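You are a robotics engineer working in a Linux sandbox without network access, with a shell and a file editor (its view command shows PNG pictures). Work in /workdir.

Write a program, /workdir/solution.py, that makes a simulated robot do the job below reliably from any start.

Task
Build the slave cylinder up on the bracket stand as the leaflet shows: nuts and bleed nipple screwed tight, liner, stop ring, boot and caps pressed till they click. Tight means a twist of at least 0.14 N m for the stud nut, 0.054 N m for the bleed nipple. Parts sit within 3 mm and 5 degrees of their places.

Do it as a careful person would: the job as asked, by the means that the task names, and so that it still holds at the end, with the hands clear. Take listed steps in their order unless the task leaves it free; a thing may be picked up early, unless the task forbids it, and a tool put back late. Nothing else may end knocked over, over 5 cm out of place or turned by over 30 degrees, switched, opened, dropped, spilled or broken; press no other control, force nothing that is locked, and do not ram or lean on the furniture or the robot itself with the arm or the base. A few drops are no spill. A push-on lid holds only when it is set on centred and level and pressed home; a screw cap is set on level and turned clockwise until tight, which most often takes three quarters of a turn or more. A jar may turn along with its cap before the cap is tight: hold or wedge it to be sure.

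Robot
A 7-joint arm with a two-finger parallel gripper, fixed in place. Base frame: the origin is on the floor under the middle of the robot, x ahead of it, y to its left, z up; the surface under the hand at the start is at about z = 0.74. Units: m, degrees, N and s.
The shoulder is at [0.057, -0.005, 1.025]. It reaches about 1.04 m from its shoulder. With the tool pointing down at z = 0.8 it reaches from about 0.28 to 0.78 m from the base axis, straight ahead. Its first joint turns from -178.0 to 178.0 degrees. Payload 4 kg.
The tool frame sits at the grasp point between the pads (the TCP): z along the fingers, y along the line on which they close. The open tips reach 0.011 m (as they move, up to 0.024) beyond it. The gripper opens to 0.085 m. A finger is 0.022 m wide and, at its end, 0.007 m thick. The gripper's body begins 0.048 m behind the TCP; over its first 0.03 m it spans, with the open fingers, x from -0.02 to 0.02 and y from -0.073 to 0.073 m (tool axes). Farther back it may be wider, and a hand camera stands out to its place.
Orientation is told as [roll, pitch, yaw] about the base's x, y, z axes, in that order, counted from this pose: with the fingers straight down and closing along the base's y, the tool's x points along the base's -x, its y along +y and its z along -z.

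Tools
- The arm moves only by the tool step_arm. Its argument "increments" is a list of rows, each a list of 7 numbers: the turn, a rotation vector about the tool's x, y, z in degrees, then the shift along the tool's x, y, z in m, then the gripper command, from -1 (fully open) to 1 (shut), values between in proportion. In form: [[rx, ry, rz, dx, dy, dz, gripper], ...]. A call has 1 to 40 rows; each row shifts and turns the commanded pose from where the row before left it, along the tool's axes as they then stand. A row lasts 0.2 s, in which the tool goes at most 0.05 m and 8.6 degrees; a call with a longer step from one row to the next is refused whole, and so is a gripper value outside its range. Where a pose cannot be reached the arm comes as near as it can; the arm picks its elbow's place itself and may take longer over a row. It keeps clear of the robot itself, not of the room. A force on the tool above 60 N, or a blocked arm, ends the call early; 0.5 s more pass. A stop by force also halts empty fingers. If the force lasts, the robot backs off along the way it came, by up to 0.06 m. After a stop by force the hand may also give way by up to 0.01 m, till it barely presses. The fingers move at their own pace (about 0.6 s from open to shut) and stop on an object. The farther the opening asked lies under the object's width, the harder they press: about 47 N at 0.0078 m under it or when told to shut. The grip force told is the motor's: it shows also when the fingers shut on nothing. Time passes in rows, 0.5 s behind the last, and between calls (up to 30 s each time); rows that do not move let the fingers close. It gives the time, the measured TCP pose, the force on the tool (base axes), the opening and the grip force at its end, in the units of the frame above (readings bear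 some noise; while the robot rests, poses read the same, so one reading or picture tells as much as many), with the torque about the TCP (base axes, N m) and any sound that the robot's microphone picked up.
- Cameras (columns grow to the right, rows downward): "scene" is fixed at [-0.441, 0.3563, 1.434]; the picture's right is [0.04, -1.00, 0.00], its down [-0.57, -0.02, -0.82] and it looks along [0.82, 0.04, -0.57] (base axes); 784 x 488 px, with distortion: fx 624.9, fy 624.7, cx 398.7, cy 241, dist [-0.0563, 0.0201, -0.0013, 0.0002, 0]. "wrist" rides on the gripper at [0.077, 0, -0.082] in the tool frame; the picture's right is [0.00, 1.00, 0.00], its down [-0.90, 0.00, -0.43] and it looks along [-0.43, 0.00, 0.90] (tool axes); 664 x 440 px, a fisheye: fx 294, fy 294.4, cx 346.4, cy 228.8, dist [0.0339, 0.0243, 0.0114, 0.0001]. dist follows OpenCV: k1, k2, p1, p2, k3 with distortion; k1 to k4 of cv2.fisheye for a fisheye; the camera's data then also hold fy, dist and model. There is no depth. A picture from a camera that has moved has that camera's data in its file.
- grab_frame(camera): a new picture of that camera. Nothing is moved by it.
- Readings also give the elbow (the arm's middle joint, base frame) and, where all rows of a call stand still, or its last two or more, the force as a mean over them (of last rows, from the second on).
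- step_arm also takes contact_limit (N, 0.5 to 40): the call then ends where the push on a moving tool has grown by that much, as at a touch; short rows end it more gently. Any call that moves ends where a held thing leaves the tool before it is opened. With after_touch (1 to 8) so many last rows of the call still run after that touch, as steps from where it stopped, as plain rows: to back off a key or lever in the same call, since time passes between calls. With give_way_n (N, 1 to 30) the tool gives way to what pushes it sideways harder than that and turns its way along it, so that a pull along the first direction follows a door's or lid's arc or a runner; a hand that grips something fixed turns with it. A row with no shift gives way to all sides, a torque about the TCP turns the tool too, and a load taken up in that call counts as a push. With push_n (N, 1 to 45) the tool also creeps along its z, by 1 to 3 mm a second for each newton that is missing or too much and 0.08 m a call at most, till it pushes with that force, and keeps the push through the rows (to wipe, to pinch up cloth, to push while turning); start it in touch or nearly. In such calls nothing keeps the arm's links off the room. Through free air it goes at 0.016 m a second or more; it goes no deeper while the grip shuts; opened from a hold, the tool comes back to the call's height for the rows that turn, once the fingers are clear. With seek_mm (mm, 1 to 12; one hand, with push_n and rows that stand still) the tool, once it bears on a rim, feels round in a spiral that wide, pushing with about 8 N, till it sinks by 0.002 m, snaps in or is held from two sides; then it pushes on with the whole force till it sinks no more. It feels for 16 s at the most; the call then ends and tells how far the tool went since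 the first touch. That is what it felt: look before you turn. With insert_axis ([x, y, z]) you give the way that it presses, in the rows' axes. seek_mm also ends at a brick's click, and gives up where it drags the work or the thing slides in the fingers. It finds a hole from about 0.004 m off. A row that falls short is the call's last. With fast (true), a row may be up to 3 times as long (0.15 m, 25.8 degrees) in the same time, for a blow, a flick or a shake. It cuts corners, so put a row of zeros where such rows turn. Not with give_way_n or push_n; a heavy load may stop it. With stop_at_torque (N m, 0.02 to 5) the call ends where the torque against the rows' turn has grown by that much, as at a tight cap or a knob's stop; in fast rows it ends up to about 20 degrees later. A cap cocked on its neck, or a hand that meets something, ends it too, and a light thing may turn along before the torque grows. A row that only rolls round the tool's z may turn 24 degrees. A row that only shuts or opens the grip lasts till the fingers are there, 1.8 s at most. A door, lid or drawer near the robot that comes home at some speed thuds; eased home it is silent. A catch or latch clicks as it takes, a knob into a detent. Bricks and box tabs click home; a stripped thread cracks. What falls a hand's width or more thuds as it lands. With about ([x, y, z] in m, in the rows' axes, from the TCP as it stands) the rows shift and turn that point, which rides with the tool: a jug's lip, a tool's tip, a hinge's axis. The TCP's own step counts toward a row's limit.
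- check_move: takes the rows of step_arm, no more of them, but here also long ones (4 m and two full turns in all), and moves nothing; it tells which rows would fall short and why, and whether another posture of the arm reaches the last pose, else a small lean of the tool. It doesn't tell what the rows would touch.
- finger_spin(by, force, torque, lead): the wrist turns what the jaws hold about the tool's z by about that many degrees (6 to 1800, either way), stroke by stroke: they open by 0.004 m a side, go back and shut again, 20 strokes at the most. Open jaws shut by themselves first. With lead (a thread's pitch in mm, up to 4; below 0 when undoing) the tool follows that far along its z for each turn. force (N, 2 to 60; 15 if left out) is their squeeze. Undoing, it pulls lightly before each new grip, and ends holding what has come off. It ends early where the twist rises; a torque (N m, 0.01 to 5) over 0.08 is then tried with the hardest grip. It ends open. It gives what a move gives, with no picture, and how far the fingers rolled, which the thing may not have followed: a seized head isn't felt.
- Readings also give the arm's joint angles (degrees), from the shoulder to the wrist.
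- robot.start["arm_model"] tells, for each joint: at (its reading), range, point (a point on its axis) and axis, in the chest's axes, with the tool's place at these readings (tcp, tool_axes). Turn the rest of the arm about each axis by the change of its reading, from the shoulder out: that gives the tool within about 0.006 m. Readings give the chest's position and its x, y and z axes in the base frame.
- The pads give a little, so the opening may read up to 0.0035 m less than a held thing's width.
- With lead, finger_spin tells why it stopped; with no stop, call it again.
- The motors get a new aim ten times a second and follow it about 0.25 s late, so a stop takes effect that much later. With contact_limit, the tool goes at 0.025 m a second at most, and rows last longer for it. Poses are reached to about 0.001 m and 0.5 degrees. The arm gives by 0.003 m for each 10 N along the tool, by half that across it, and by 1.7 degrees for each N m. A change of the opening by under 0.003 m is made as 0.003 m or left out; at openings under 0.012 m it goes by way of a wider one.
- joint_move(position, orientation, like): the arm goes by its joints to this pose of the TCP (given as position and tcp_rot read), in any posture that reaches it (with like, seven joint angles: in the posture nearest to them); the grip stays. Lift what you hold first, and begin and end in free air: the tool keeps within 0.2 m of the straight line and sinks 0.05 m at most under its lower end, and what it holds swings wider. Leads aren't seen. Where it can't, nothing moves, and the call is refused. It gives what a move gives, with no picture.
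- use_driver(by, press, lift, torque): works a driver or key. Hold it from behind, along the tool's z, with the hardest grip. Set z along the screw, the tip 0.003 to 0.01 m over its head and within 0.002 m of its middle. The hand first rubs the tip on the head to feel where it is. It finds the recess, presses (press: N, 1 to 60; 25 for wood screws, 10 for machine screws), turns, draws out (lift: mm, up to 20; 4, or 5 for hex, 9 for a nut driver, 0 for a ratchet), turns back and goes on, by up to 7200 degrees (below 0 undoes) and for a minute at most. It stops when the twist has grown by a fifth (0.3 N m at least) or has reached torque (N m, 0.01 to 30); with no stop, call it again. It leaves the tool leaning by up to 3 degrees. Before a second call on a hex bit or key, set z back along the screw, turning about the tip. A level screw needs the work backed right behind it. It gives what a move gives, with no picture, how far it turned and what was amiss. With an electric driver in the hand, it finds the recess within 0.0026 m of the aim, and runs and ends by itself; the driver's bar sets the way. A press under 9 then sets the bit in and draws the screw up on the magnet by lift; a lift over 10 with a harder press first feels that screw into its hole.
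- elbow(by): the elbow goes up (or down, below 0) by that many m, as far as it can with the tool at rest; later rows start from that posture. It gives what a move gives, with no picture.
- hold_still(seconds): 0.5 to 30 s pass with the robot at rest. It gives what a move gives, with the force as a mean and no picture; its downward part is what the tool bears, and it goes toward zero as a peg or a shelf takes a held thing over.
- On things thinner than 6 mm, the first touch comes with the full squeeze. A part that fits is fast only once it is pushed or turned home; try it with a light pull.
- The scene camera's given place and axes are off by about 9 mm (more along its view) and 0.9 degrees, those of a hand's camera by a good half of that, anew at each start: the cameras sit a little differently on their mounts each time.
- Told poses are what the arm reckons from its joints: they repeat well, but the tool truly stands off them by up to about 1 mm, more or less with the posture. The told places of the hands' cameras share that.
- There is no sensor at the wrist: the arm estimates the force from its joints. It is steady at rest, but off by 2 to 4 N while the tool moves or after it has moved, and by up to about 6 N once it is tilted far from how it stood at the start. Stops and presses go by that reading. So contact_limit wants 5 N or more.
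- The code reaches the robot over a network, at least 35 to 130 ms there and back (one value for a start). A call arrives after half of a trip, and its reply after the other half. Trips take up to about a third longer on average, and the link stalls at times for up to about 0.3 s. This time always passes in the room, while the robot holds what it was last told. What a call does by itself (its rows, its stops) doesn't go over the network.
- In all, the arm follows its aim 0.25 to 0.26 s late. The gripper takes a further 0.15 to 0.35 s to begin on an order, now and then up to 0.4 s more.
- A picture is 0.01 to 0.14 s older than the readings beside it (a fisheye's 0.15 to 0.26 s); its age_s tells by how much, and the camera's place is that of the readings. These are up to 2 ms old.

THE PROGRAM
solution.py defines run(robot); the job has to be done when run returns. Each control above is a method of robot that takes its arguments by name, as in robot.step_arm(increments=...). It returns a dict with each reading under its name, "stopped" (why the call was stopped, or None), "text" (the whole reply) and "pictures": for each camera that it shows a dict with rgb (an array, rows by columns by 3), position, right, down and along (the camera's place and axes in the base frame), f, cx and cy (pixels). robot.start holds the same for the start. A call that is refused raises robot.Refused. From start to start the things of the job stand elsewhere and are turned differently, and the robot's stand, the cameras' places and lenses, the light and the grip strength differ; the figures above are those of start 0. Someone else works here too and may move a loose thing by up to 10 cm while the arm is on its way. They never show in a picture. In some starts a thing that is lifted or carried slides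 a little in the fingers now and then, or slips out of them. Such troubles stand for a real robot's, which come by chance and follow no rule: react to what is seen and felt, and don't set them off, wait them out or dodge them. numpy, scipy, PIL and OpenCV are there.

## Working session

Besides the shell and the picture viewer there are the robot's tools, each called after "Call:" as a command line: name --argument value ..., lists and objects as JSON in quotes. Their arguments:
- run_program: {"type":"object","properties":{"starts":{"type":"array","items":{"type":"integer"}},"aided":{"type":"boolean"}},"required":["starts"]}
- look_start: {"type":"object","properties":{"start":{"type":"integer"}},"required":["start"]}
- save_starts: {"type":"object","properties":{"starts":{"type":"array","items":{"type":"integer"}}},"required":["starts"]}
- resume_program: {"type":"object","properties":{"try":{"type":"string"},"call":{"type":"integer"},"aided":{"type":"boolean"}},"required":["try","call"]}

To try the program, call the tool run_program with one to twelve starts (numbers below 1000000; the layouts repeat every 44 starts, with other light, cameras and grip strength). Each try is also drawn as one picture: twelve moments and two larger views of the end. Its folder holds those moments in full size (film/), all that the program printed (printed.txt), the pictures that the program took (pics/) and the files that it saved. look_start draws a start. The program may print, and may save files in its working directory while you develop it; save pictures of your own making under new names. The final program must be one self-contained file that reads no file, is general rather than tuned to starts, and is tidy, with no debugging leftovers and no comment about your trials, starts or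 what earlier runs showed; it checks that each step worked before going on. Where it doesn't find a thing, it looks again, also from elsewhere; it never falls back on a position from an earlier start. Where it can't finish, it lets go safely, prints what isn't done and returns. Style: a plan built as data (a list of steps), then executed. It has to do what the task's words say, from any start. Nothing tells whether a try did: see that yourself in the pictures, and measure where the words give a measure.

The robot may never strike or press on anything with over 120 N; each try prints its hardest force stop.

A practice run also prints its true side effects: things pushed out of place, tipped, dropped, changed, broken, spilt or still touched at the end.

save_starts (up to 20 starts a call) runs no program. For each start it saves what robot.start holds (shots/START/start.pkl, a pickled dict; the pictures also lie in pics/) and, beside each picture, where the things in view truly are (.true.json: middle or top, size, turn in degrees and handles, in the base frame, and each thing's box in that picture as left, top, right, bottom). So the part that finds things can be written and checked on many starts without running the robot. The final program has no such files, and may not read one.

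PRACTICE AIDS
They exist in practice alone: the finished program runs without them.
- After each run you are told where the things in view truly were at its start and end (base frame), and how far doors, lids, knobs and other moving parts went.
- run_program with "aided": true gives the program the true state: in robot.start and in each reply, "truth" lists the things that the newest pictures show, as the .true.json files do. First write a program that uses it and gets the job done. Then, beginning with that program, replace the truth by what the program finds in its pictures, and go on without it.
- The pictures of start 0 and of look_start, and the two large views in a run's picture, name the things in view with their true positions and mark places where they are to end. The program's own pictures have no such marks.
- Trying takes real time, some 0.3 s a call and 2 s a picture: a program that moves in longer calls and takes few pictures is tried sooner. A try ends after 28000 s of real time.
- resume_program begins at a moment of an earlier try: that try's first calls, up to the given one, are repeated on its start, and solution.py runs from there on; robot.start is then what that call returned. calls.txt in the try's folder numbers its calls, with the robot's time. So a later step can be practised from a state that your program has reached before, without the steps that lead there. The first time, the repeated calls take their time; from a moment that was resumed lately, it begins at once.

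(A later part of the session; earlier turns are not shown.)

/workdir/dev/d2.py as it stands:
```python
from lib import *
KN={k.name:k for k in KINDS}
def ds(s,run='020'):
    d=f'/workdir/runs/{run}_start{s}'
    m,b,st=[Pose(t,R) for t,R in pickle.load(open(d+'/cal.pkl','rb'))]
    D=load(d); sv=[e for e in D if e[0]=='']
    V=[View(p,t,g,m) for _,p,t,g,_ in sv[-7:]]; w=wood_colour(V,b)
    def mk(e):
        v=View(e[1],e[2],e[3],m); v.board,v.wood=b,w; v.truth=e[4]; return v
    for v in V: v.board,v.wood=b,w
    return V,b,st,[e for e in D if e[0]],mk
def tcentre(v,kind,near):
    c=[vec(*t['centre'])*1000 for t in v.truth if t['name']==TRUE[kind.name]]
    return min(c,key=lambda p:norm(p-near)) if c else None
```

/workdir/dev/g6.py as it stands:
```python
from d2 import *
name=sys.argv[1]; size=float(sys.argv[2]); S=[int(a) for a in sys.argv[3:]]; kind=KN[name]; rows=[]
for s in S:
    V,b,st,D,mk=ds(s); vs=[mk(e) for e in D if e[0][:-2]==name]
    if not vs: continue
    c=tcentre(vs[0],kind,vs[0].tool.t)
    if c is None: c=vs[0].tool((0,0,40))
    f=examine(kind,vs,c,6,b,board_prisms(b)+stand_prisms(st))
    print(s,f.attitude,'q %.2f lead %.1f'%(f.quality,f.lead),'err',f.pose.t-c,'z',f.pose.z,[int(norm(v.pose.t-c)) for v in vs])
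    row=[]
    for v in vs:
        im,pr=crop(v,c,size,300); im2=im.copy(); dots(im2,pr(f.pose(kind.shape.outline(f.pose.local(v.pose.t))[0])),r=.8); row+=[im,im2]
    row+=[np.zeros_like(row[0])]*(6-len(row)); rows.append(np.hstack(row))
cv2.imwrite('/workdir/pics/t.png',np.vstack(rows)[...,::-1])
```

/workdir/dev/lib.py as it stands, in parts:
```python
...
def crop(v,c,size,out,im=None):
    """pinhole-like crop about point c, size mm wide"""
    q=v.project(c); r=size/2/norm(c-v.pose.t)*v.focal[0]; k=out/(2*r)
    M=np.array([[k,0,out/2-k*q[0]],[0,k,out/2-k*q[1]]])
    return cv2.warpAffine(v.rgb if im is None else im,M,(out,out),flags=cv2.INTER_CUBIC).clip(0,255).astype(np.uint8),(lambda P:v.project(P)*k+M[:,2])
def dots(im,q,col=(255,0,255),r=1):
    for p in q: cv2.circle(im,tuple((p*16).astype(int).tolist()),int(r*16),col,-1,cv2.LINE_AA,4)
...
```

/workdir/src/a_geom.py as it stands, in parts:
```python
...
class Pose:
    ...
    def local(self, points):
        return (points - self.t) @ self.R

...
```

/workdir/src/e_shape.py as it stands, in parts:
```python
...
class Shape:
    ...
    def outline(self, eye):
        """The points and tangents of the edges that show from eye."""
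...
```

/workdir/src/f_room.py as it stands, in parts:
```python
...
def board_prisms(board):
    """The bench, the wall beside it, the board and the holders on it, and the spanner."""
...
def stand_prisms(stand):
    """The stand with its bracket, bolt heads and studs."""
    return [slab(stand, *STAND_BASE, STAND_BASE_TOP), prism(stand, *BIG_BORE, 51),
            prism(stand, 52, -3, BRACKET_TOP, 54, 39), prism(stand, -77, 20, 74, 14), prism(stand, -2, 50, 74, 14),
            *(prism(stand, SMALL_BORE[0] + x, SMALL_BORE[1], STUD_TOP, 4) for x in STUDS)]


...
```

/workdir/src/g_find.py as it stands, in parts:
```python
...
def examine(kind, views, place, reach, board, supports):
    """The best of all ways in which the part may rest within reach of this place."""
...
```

View /workdir/pics/t.png

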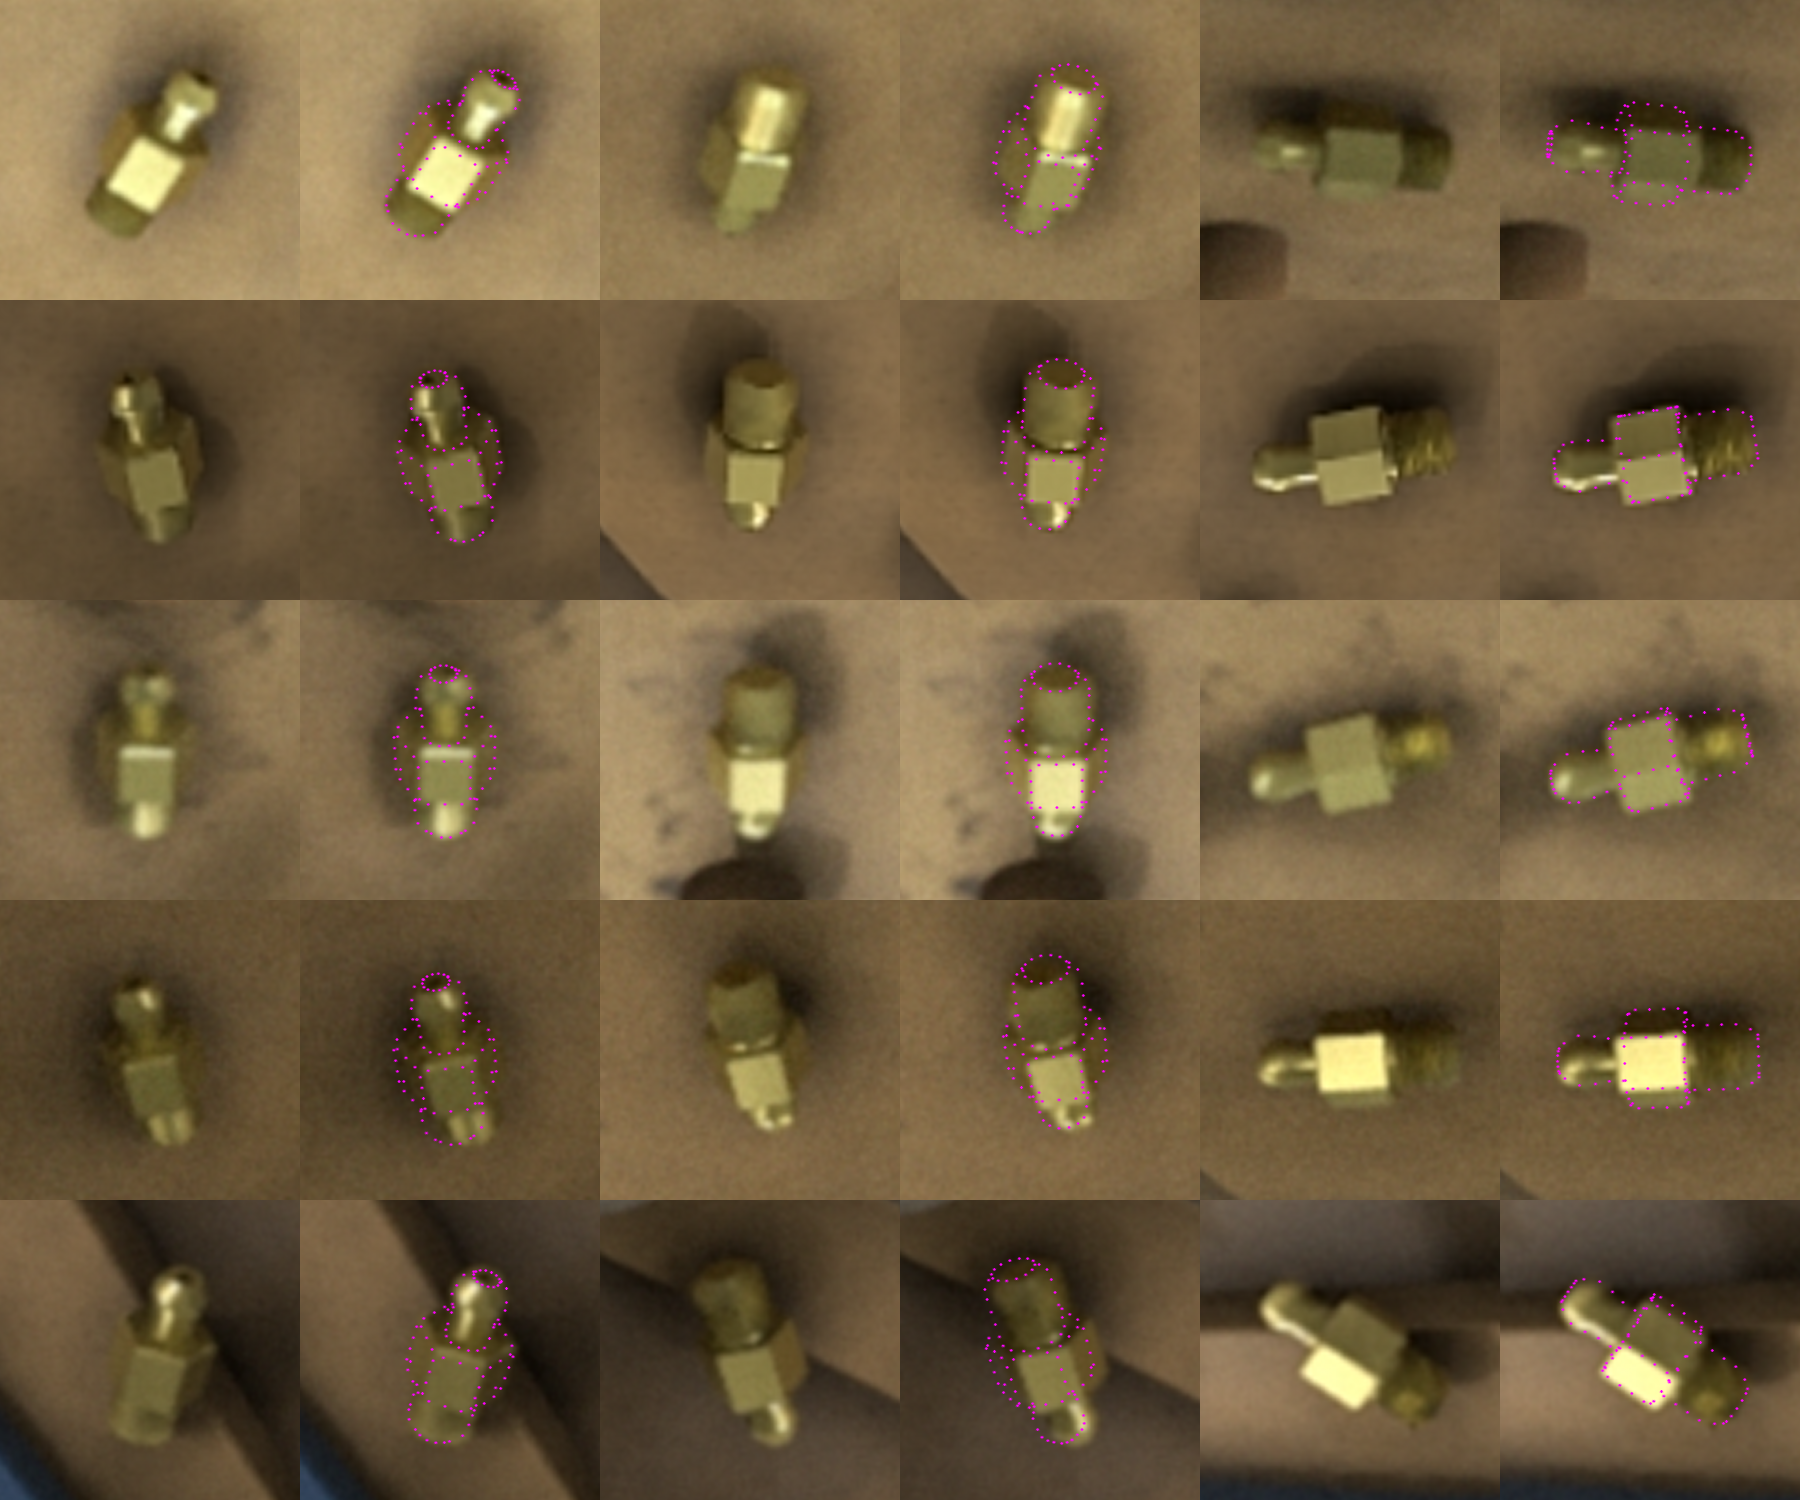

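```bash
cd /workdir/dev; python3 - <<'E'
from d2 import *
V,b,st,D,mk=ds(15)
for t in D[0][4]: print(t)
E
python3 g6.py 'cup seal' 46 17 36 13 7 12; cp ../pics/t.png ../pics/t1.png; python3 g6.py 'piston' 52 17 36 13 7 12; cp ../pics/t.png ../pics/t2.png
```

```text
{'name': 'flange gasket', 'centre': [0.306, 0.592, 0.761], 'size': [0.102, 0.05, 0.002], 'yaw': -45.0, 'tilt': 0, 'foot_top_z': [0.76, 0.761]}
{'name': 'cylinder barrel', 'centre': [0.311, 0.429, 0.793], 'size': [0.101, 0.091, 0.082], 'yaw': -45.0, 'tilt': 0, 'foot_top_z': [0.752, 0.834]}
{'name': 'thick washer', 'centre': [0.226, 0.53, 0.761], 'size': [0.019, 0.019, 0.002], 'yaw': -45.0, 'tilt': 0, 'foot_top_z': [0.76, 0.762]}
{'name': 'thick washer', 'centre': [0.262, 0.495, 0.761], 'size': [0.019, 0.019, 0.002], 'yaw': -45.0, 'tilt': 0, 'foot_top_z': [0.76, 0.762]}
{'name': 'return spring', 'centre': [0.808, 0.023, 0.751], 'size': [0.024, 0.024, 0.034], 'yaw': -137.0, 'tilt': 90, 'foot_top_z': [0.735, 0.768]}
{'name': 'cup seal', 'centre': [0.653, 0.037, 0.757], 'size': [0.025, 0.025, 0.01], 'yaw': -105.0, 'tilt': 0, 'foot_top_z': [0.752, 0.762]}
{'name': 'cylinder piston', 'centre': [0.676, -0.004, 0.765], 'size': [0.025, 0.025, 0.026], 'yaw': -146.0, 'tilt': 0, 'foot_top_z': [0.752, 0.778]}
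{'name': 'clutch rod', 'centre': [0.778, 0.134, 0.789], 'size': [0.008, 0.008, 0.074], 'yaw': -45.0, 'tilt': 0, 'foot_top_z': [0.752, 0.826]}
{'name': 'steel liner', 'centre': [0.406, 0.499, 0.76], 'size': [0.08, 0.08, 0.016], 'yaw': 57.0, 'tilt': 0, 'foot_top_z': [0.752, 0.768]}
{'name': 'stud nut', 'centre': [0.187, 0.491, 0.763], 'size': [0.013, 0.015, 0.006], 'yaw': -45.0, 'tilt': 0, 'foot_top_z': [0.76, 0.766]}
{'name': 'stud nut', 'centre': [0.223, 0.456, 0.763], 'size': [0.013, 0.015, 0.006], 'yaw': -45.0, 'tilt': 0, 'foot_top_z': [0.76, 0.766]}
{'name': 'bleed nipple', 'centre': [0.725, 0.209, 0.758], 'size': [0.014, 0.012, 0.028], 'yaw': -168.0, 'tilt': 90, 'foot_top_z': [0.752, 0.764]}
{'name': 'red dust cap', 'centre': [0.624, 0.139, 0.758], 'size': [0.013, 0.013, 0.012], 'yaw': -143.0, 'tilt': 0, 'foot_top_z': [0.752, 0.764]}
{'name': 'rubber boot', 'centre': [0.749, 0.098, 0.77], 'size': [0.044, 0.044, 0.036], 'yaw': -18.0, 'tilt': 0, 'foot_top_z': [0.752, 0.788]}
{'name': 'blue rod tip', 'centre': [0.874, 0.076, 0.749], 'size': [0.016, 0.016, 0.016], 'yaw': 8.0, 'tilt': 134, 'foot_top_z': [0.735, 0.762]}
{'name': 'slave cylinder leaflet', 'centre': [0.755, 0.446, 0.873], 'size': [0.42, 0.193, 0.265], 'yaw': -50.0, 'tilt': 0, 'foot_top_z': [0.74, 1.005]}
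17 standing q 0.41 lead 14.7 err [-0.21  0.44 -0.1 ] z [0. 0. 1.] [149, 148, 149]
36 lying q 0.43 lead 26.0 err [-0.75  0.29  0.5 ] z [ 0.71  0.7  -0.  ] [147, 147, 147]
13 standing q 0.27 lead 22.2 err [ 0.29 -0.33 -0.  ] z [ 0.  0. -1.] [146, 147, 147]
7 standing q 0.18 lead 26.0 err [-0.07  0.39 -0.  ] z [0. 0. 1.] [142, 139, 140]
12 standing q 0.40 lead 35.1 err [-0.67  0.13  0.1 ] z [0. 0. 1.] [155, 153, 137]
17 lying q 0.21 lead 14.4 err [0.61 0.77 0.1 ] z [-1.    0.01 -0.  ] [149, 149, 150]
36 lying q 0.31 lead 8.4 err [-0.53 -0.37  0.3 ] z [ 0.7   0.72 -0.  ] [146, 147, 147]
13 standing q 0.29 lead 4.0 err [-0.37  0.92 -0.  ] z [0. 0. 1.] [146, 147, 147]
7 standing q 0.13 lead 2.0 err [-0.4  -0.03 -0.  ] z [0. 0. 1.] [141, 140, 140]
12 lying q 0.26 lead 14.4 err [ 0.06 -1.28  0.3 ] z [0.67 0.74 0.  ] [137, 137, 138]
```

View /workdir/pics/t1.png

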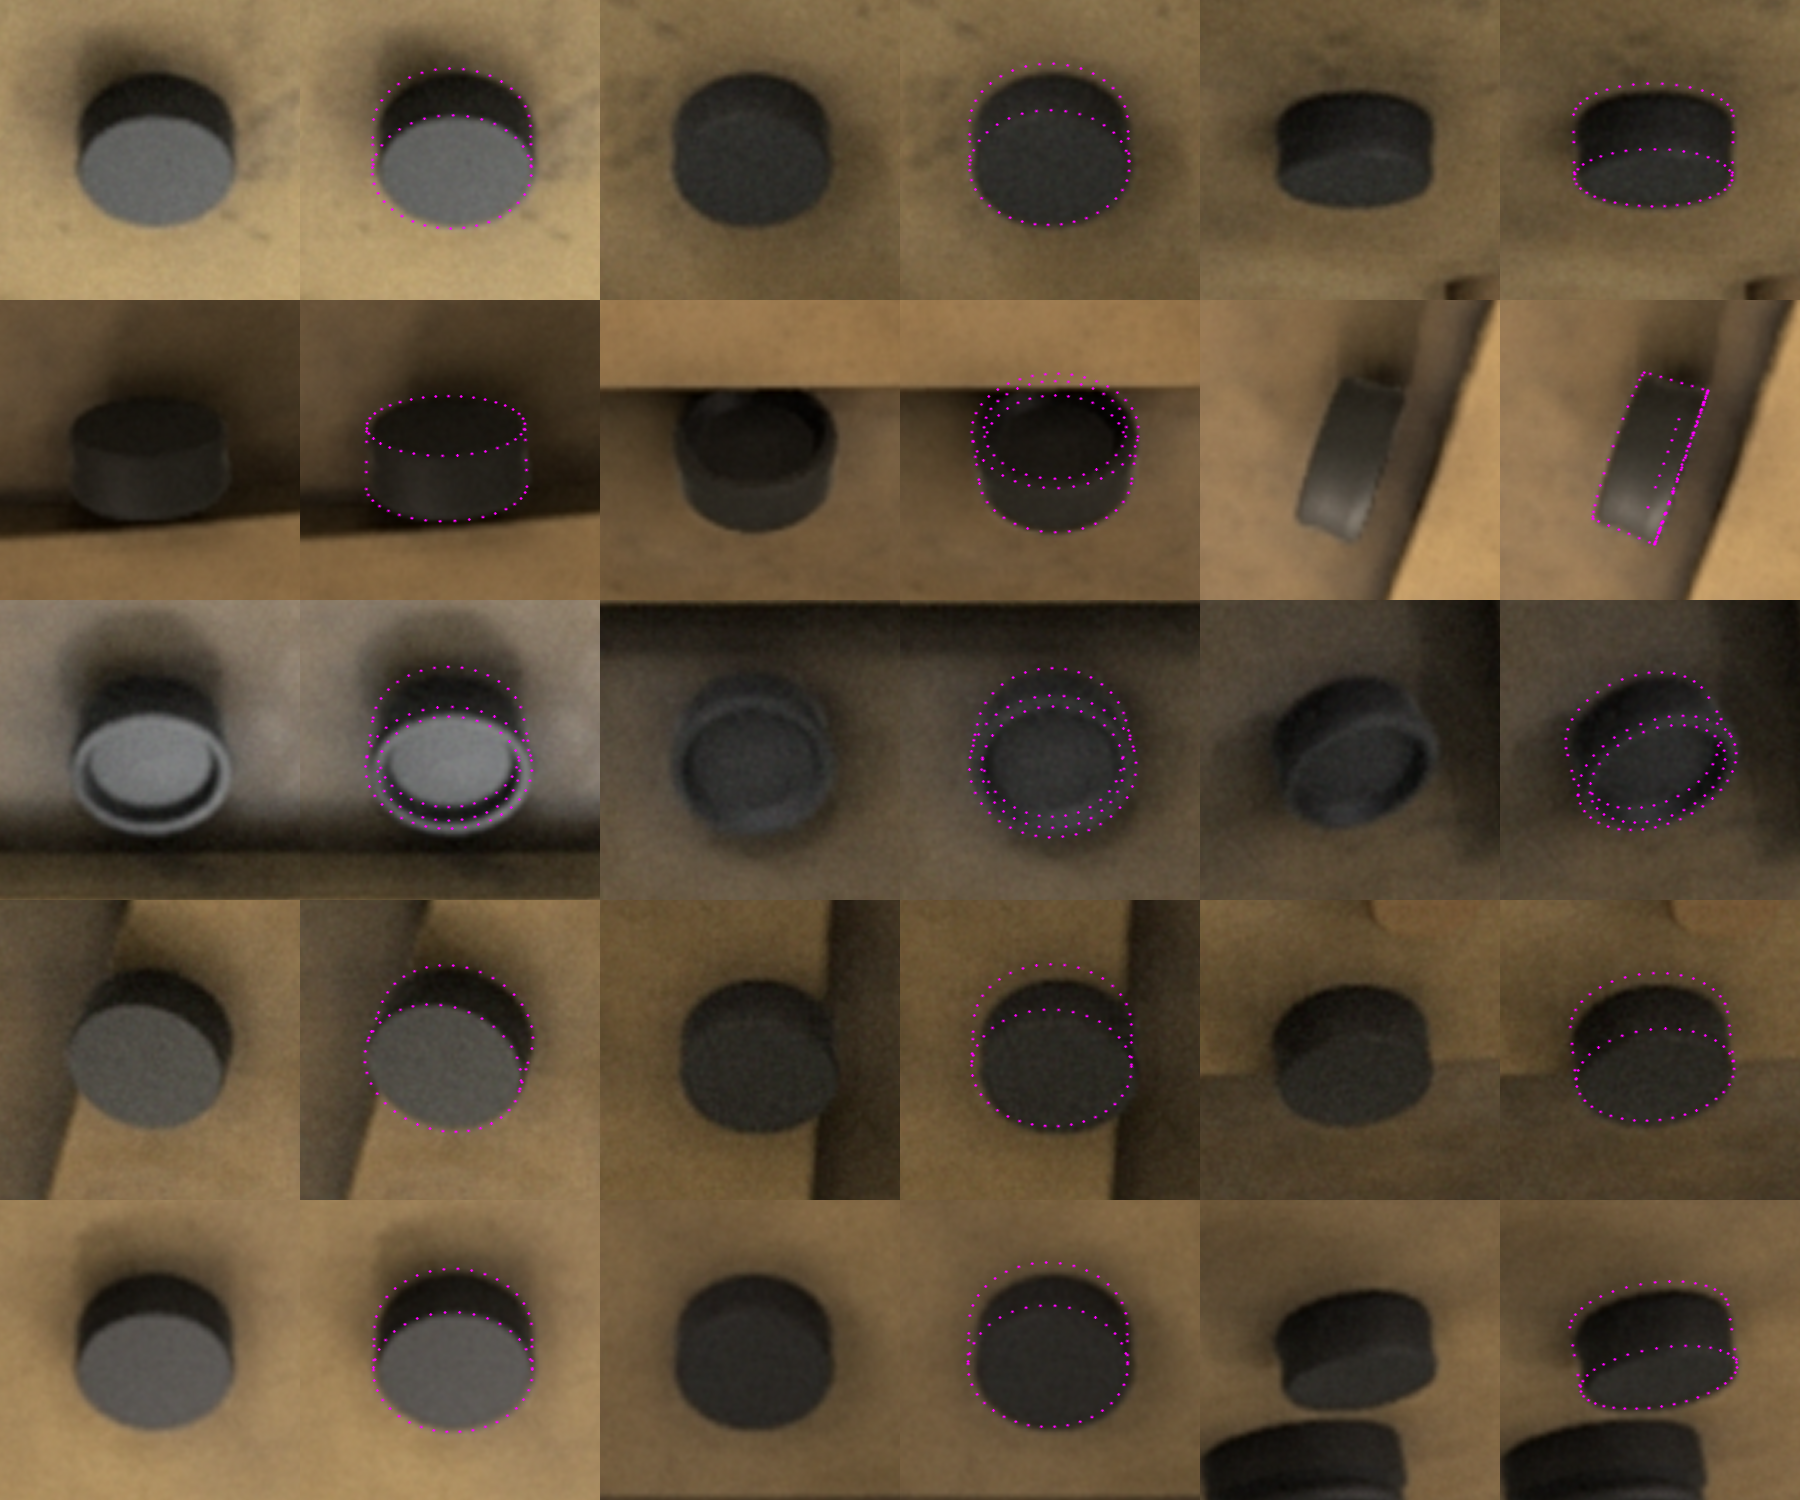

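View /workdir/pics/t2.png

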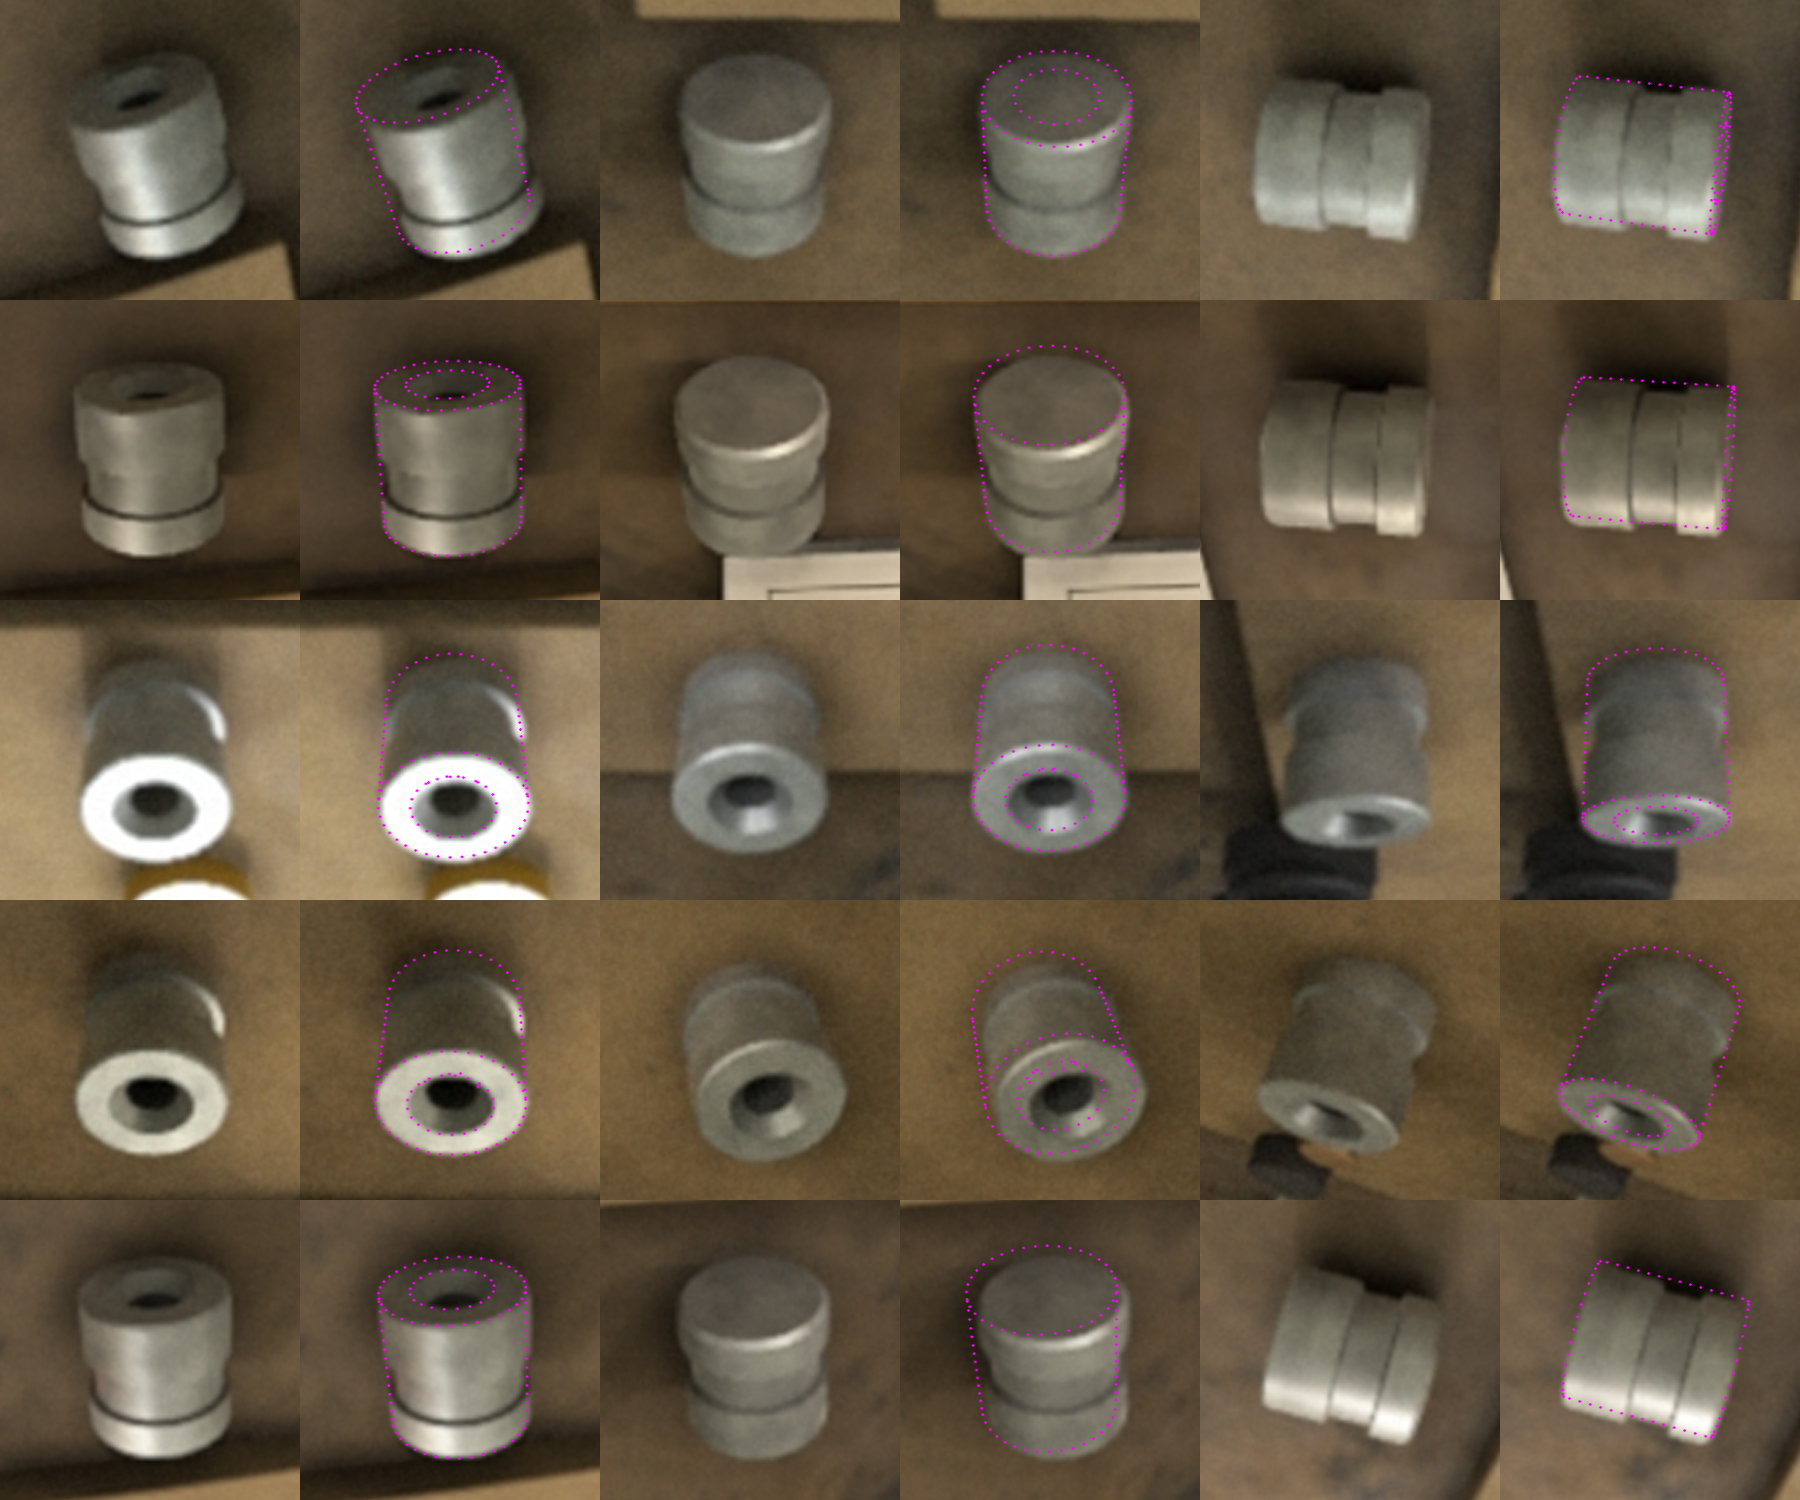

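```bash
cd /workdir/dev; cat > g7.py <<'E'
from d2 import *
rows=[]
for a in sys.argv[1:]:
    name,size,s=a.split(':'); size=float(size); s=int(s); kind=KN[name]
    V,b,st,D,mk=ds(s); vs=[mk(e) for e in D if e[0][:-2]==name]
    if not vs: continue
    c=tcentre(vs[0],kind,vs[0].tool.t)
    if c is None: c=vs[0].tool((0,0,40))
    f=examine(kind,vs,c,6,b,board_prisms(b)+stand_prisms(st))
    print(a,f.attitude,'q %.2f lead %.1f'%(f.quality,f.lead),'err',f.pose.t-c,'z',f.pose.z)
    row=[]
    for v in vs:
        im,pr=crop(v,c,size,260); im=(255*(im/max(120,np.percentile(im,99.5))).clip(0,1)**.8).astype(np.uint8); im2=im.copy(); dots(im2,pr(f.pose(kind.shape.outline(f.pose.local(v.pose.t))[0])),r=.7); row+=[im,im2]
    row+=[np.zeros_like(row[0])]*(6-len(row)); rows.append(np.hstack(row))
cv2.imwrite('/workdir/pics/t.png',np.vstack(rows)[...,::-1])
E
python3 g7.py 'red cap:26:17' 'red cap:26:36' 'blue tip:32:17' 'blue tip:32:7' 'blue tip:32:15' 'stop ring:44:17'; cp ../pics/t.png ../pics/t1.png; python3 g7.py boot:76:17 boot:76:13 spring:60:17 spring:60:13 rod:100:17 nut:30:17; cp ../pics/t.png ../pics/t2.png
```

```text
red cap:26:17 standing q 0.34 lead 13.5 err [-0.07  0.61 -0.1 ] z [0. 0. 1.]
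red cap:26:36 lying q 0.55 lead 13.3 err [-0.64  0.34  0.5 ] z [-0.49  0.87 -0.  ]
blue tip:32:17 standing q 0.49 lead 54.1 err [-0.79  0.18 -0.1 ] z [0. 0. 1.]
blue tip:32:7 standing q 0.20 lead 28.4 err [-0.24 -0.27 -0.  ] z [ 0.  0. -1.]
blue tip:32:15 lying q 0.08 lead 1.4 err [ 3.09 -1.97 -1.4 ] z [-0.23 -0.97  0.  ]
stop ring:44:17 leaning q 0.66 lead 200.3 err [-0.18 -0.94  0.85] z [0.75 0.01 0.66]
boot:76:17 standing q 0.30 lead 313.7 err [-0.38  0.63 -0.1 ] z [0. 0. 1.]
boot:76:13 standing q 0.21 lead 179.7 err [-0.38  0.67 -0.  ] z [0. 0. 1.]
spring:60:17 lying q 0.18 lead 334.5 err [-0.08  0.07 -0.35] z [ 0.24  0.97 -0.  ]
spring:60:13 standing q 0.25 lead 361.2 err [-0.75  1.12  0.3 ] z [0. 0. 1.]
rod:100:17 standing q 0.15 lead 144.5 err [ 0.02  0.27 -0.1 ] z [0. 0. 1.]
nut:30:17 standing q 0.24 lead 50.6 err [-0.02  0.72 -0.4 ] z [0. 0. 1.]
```

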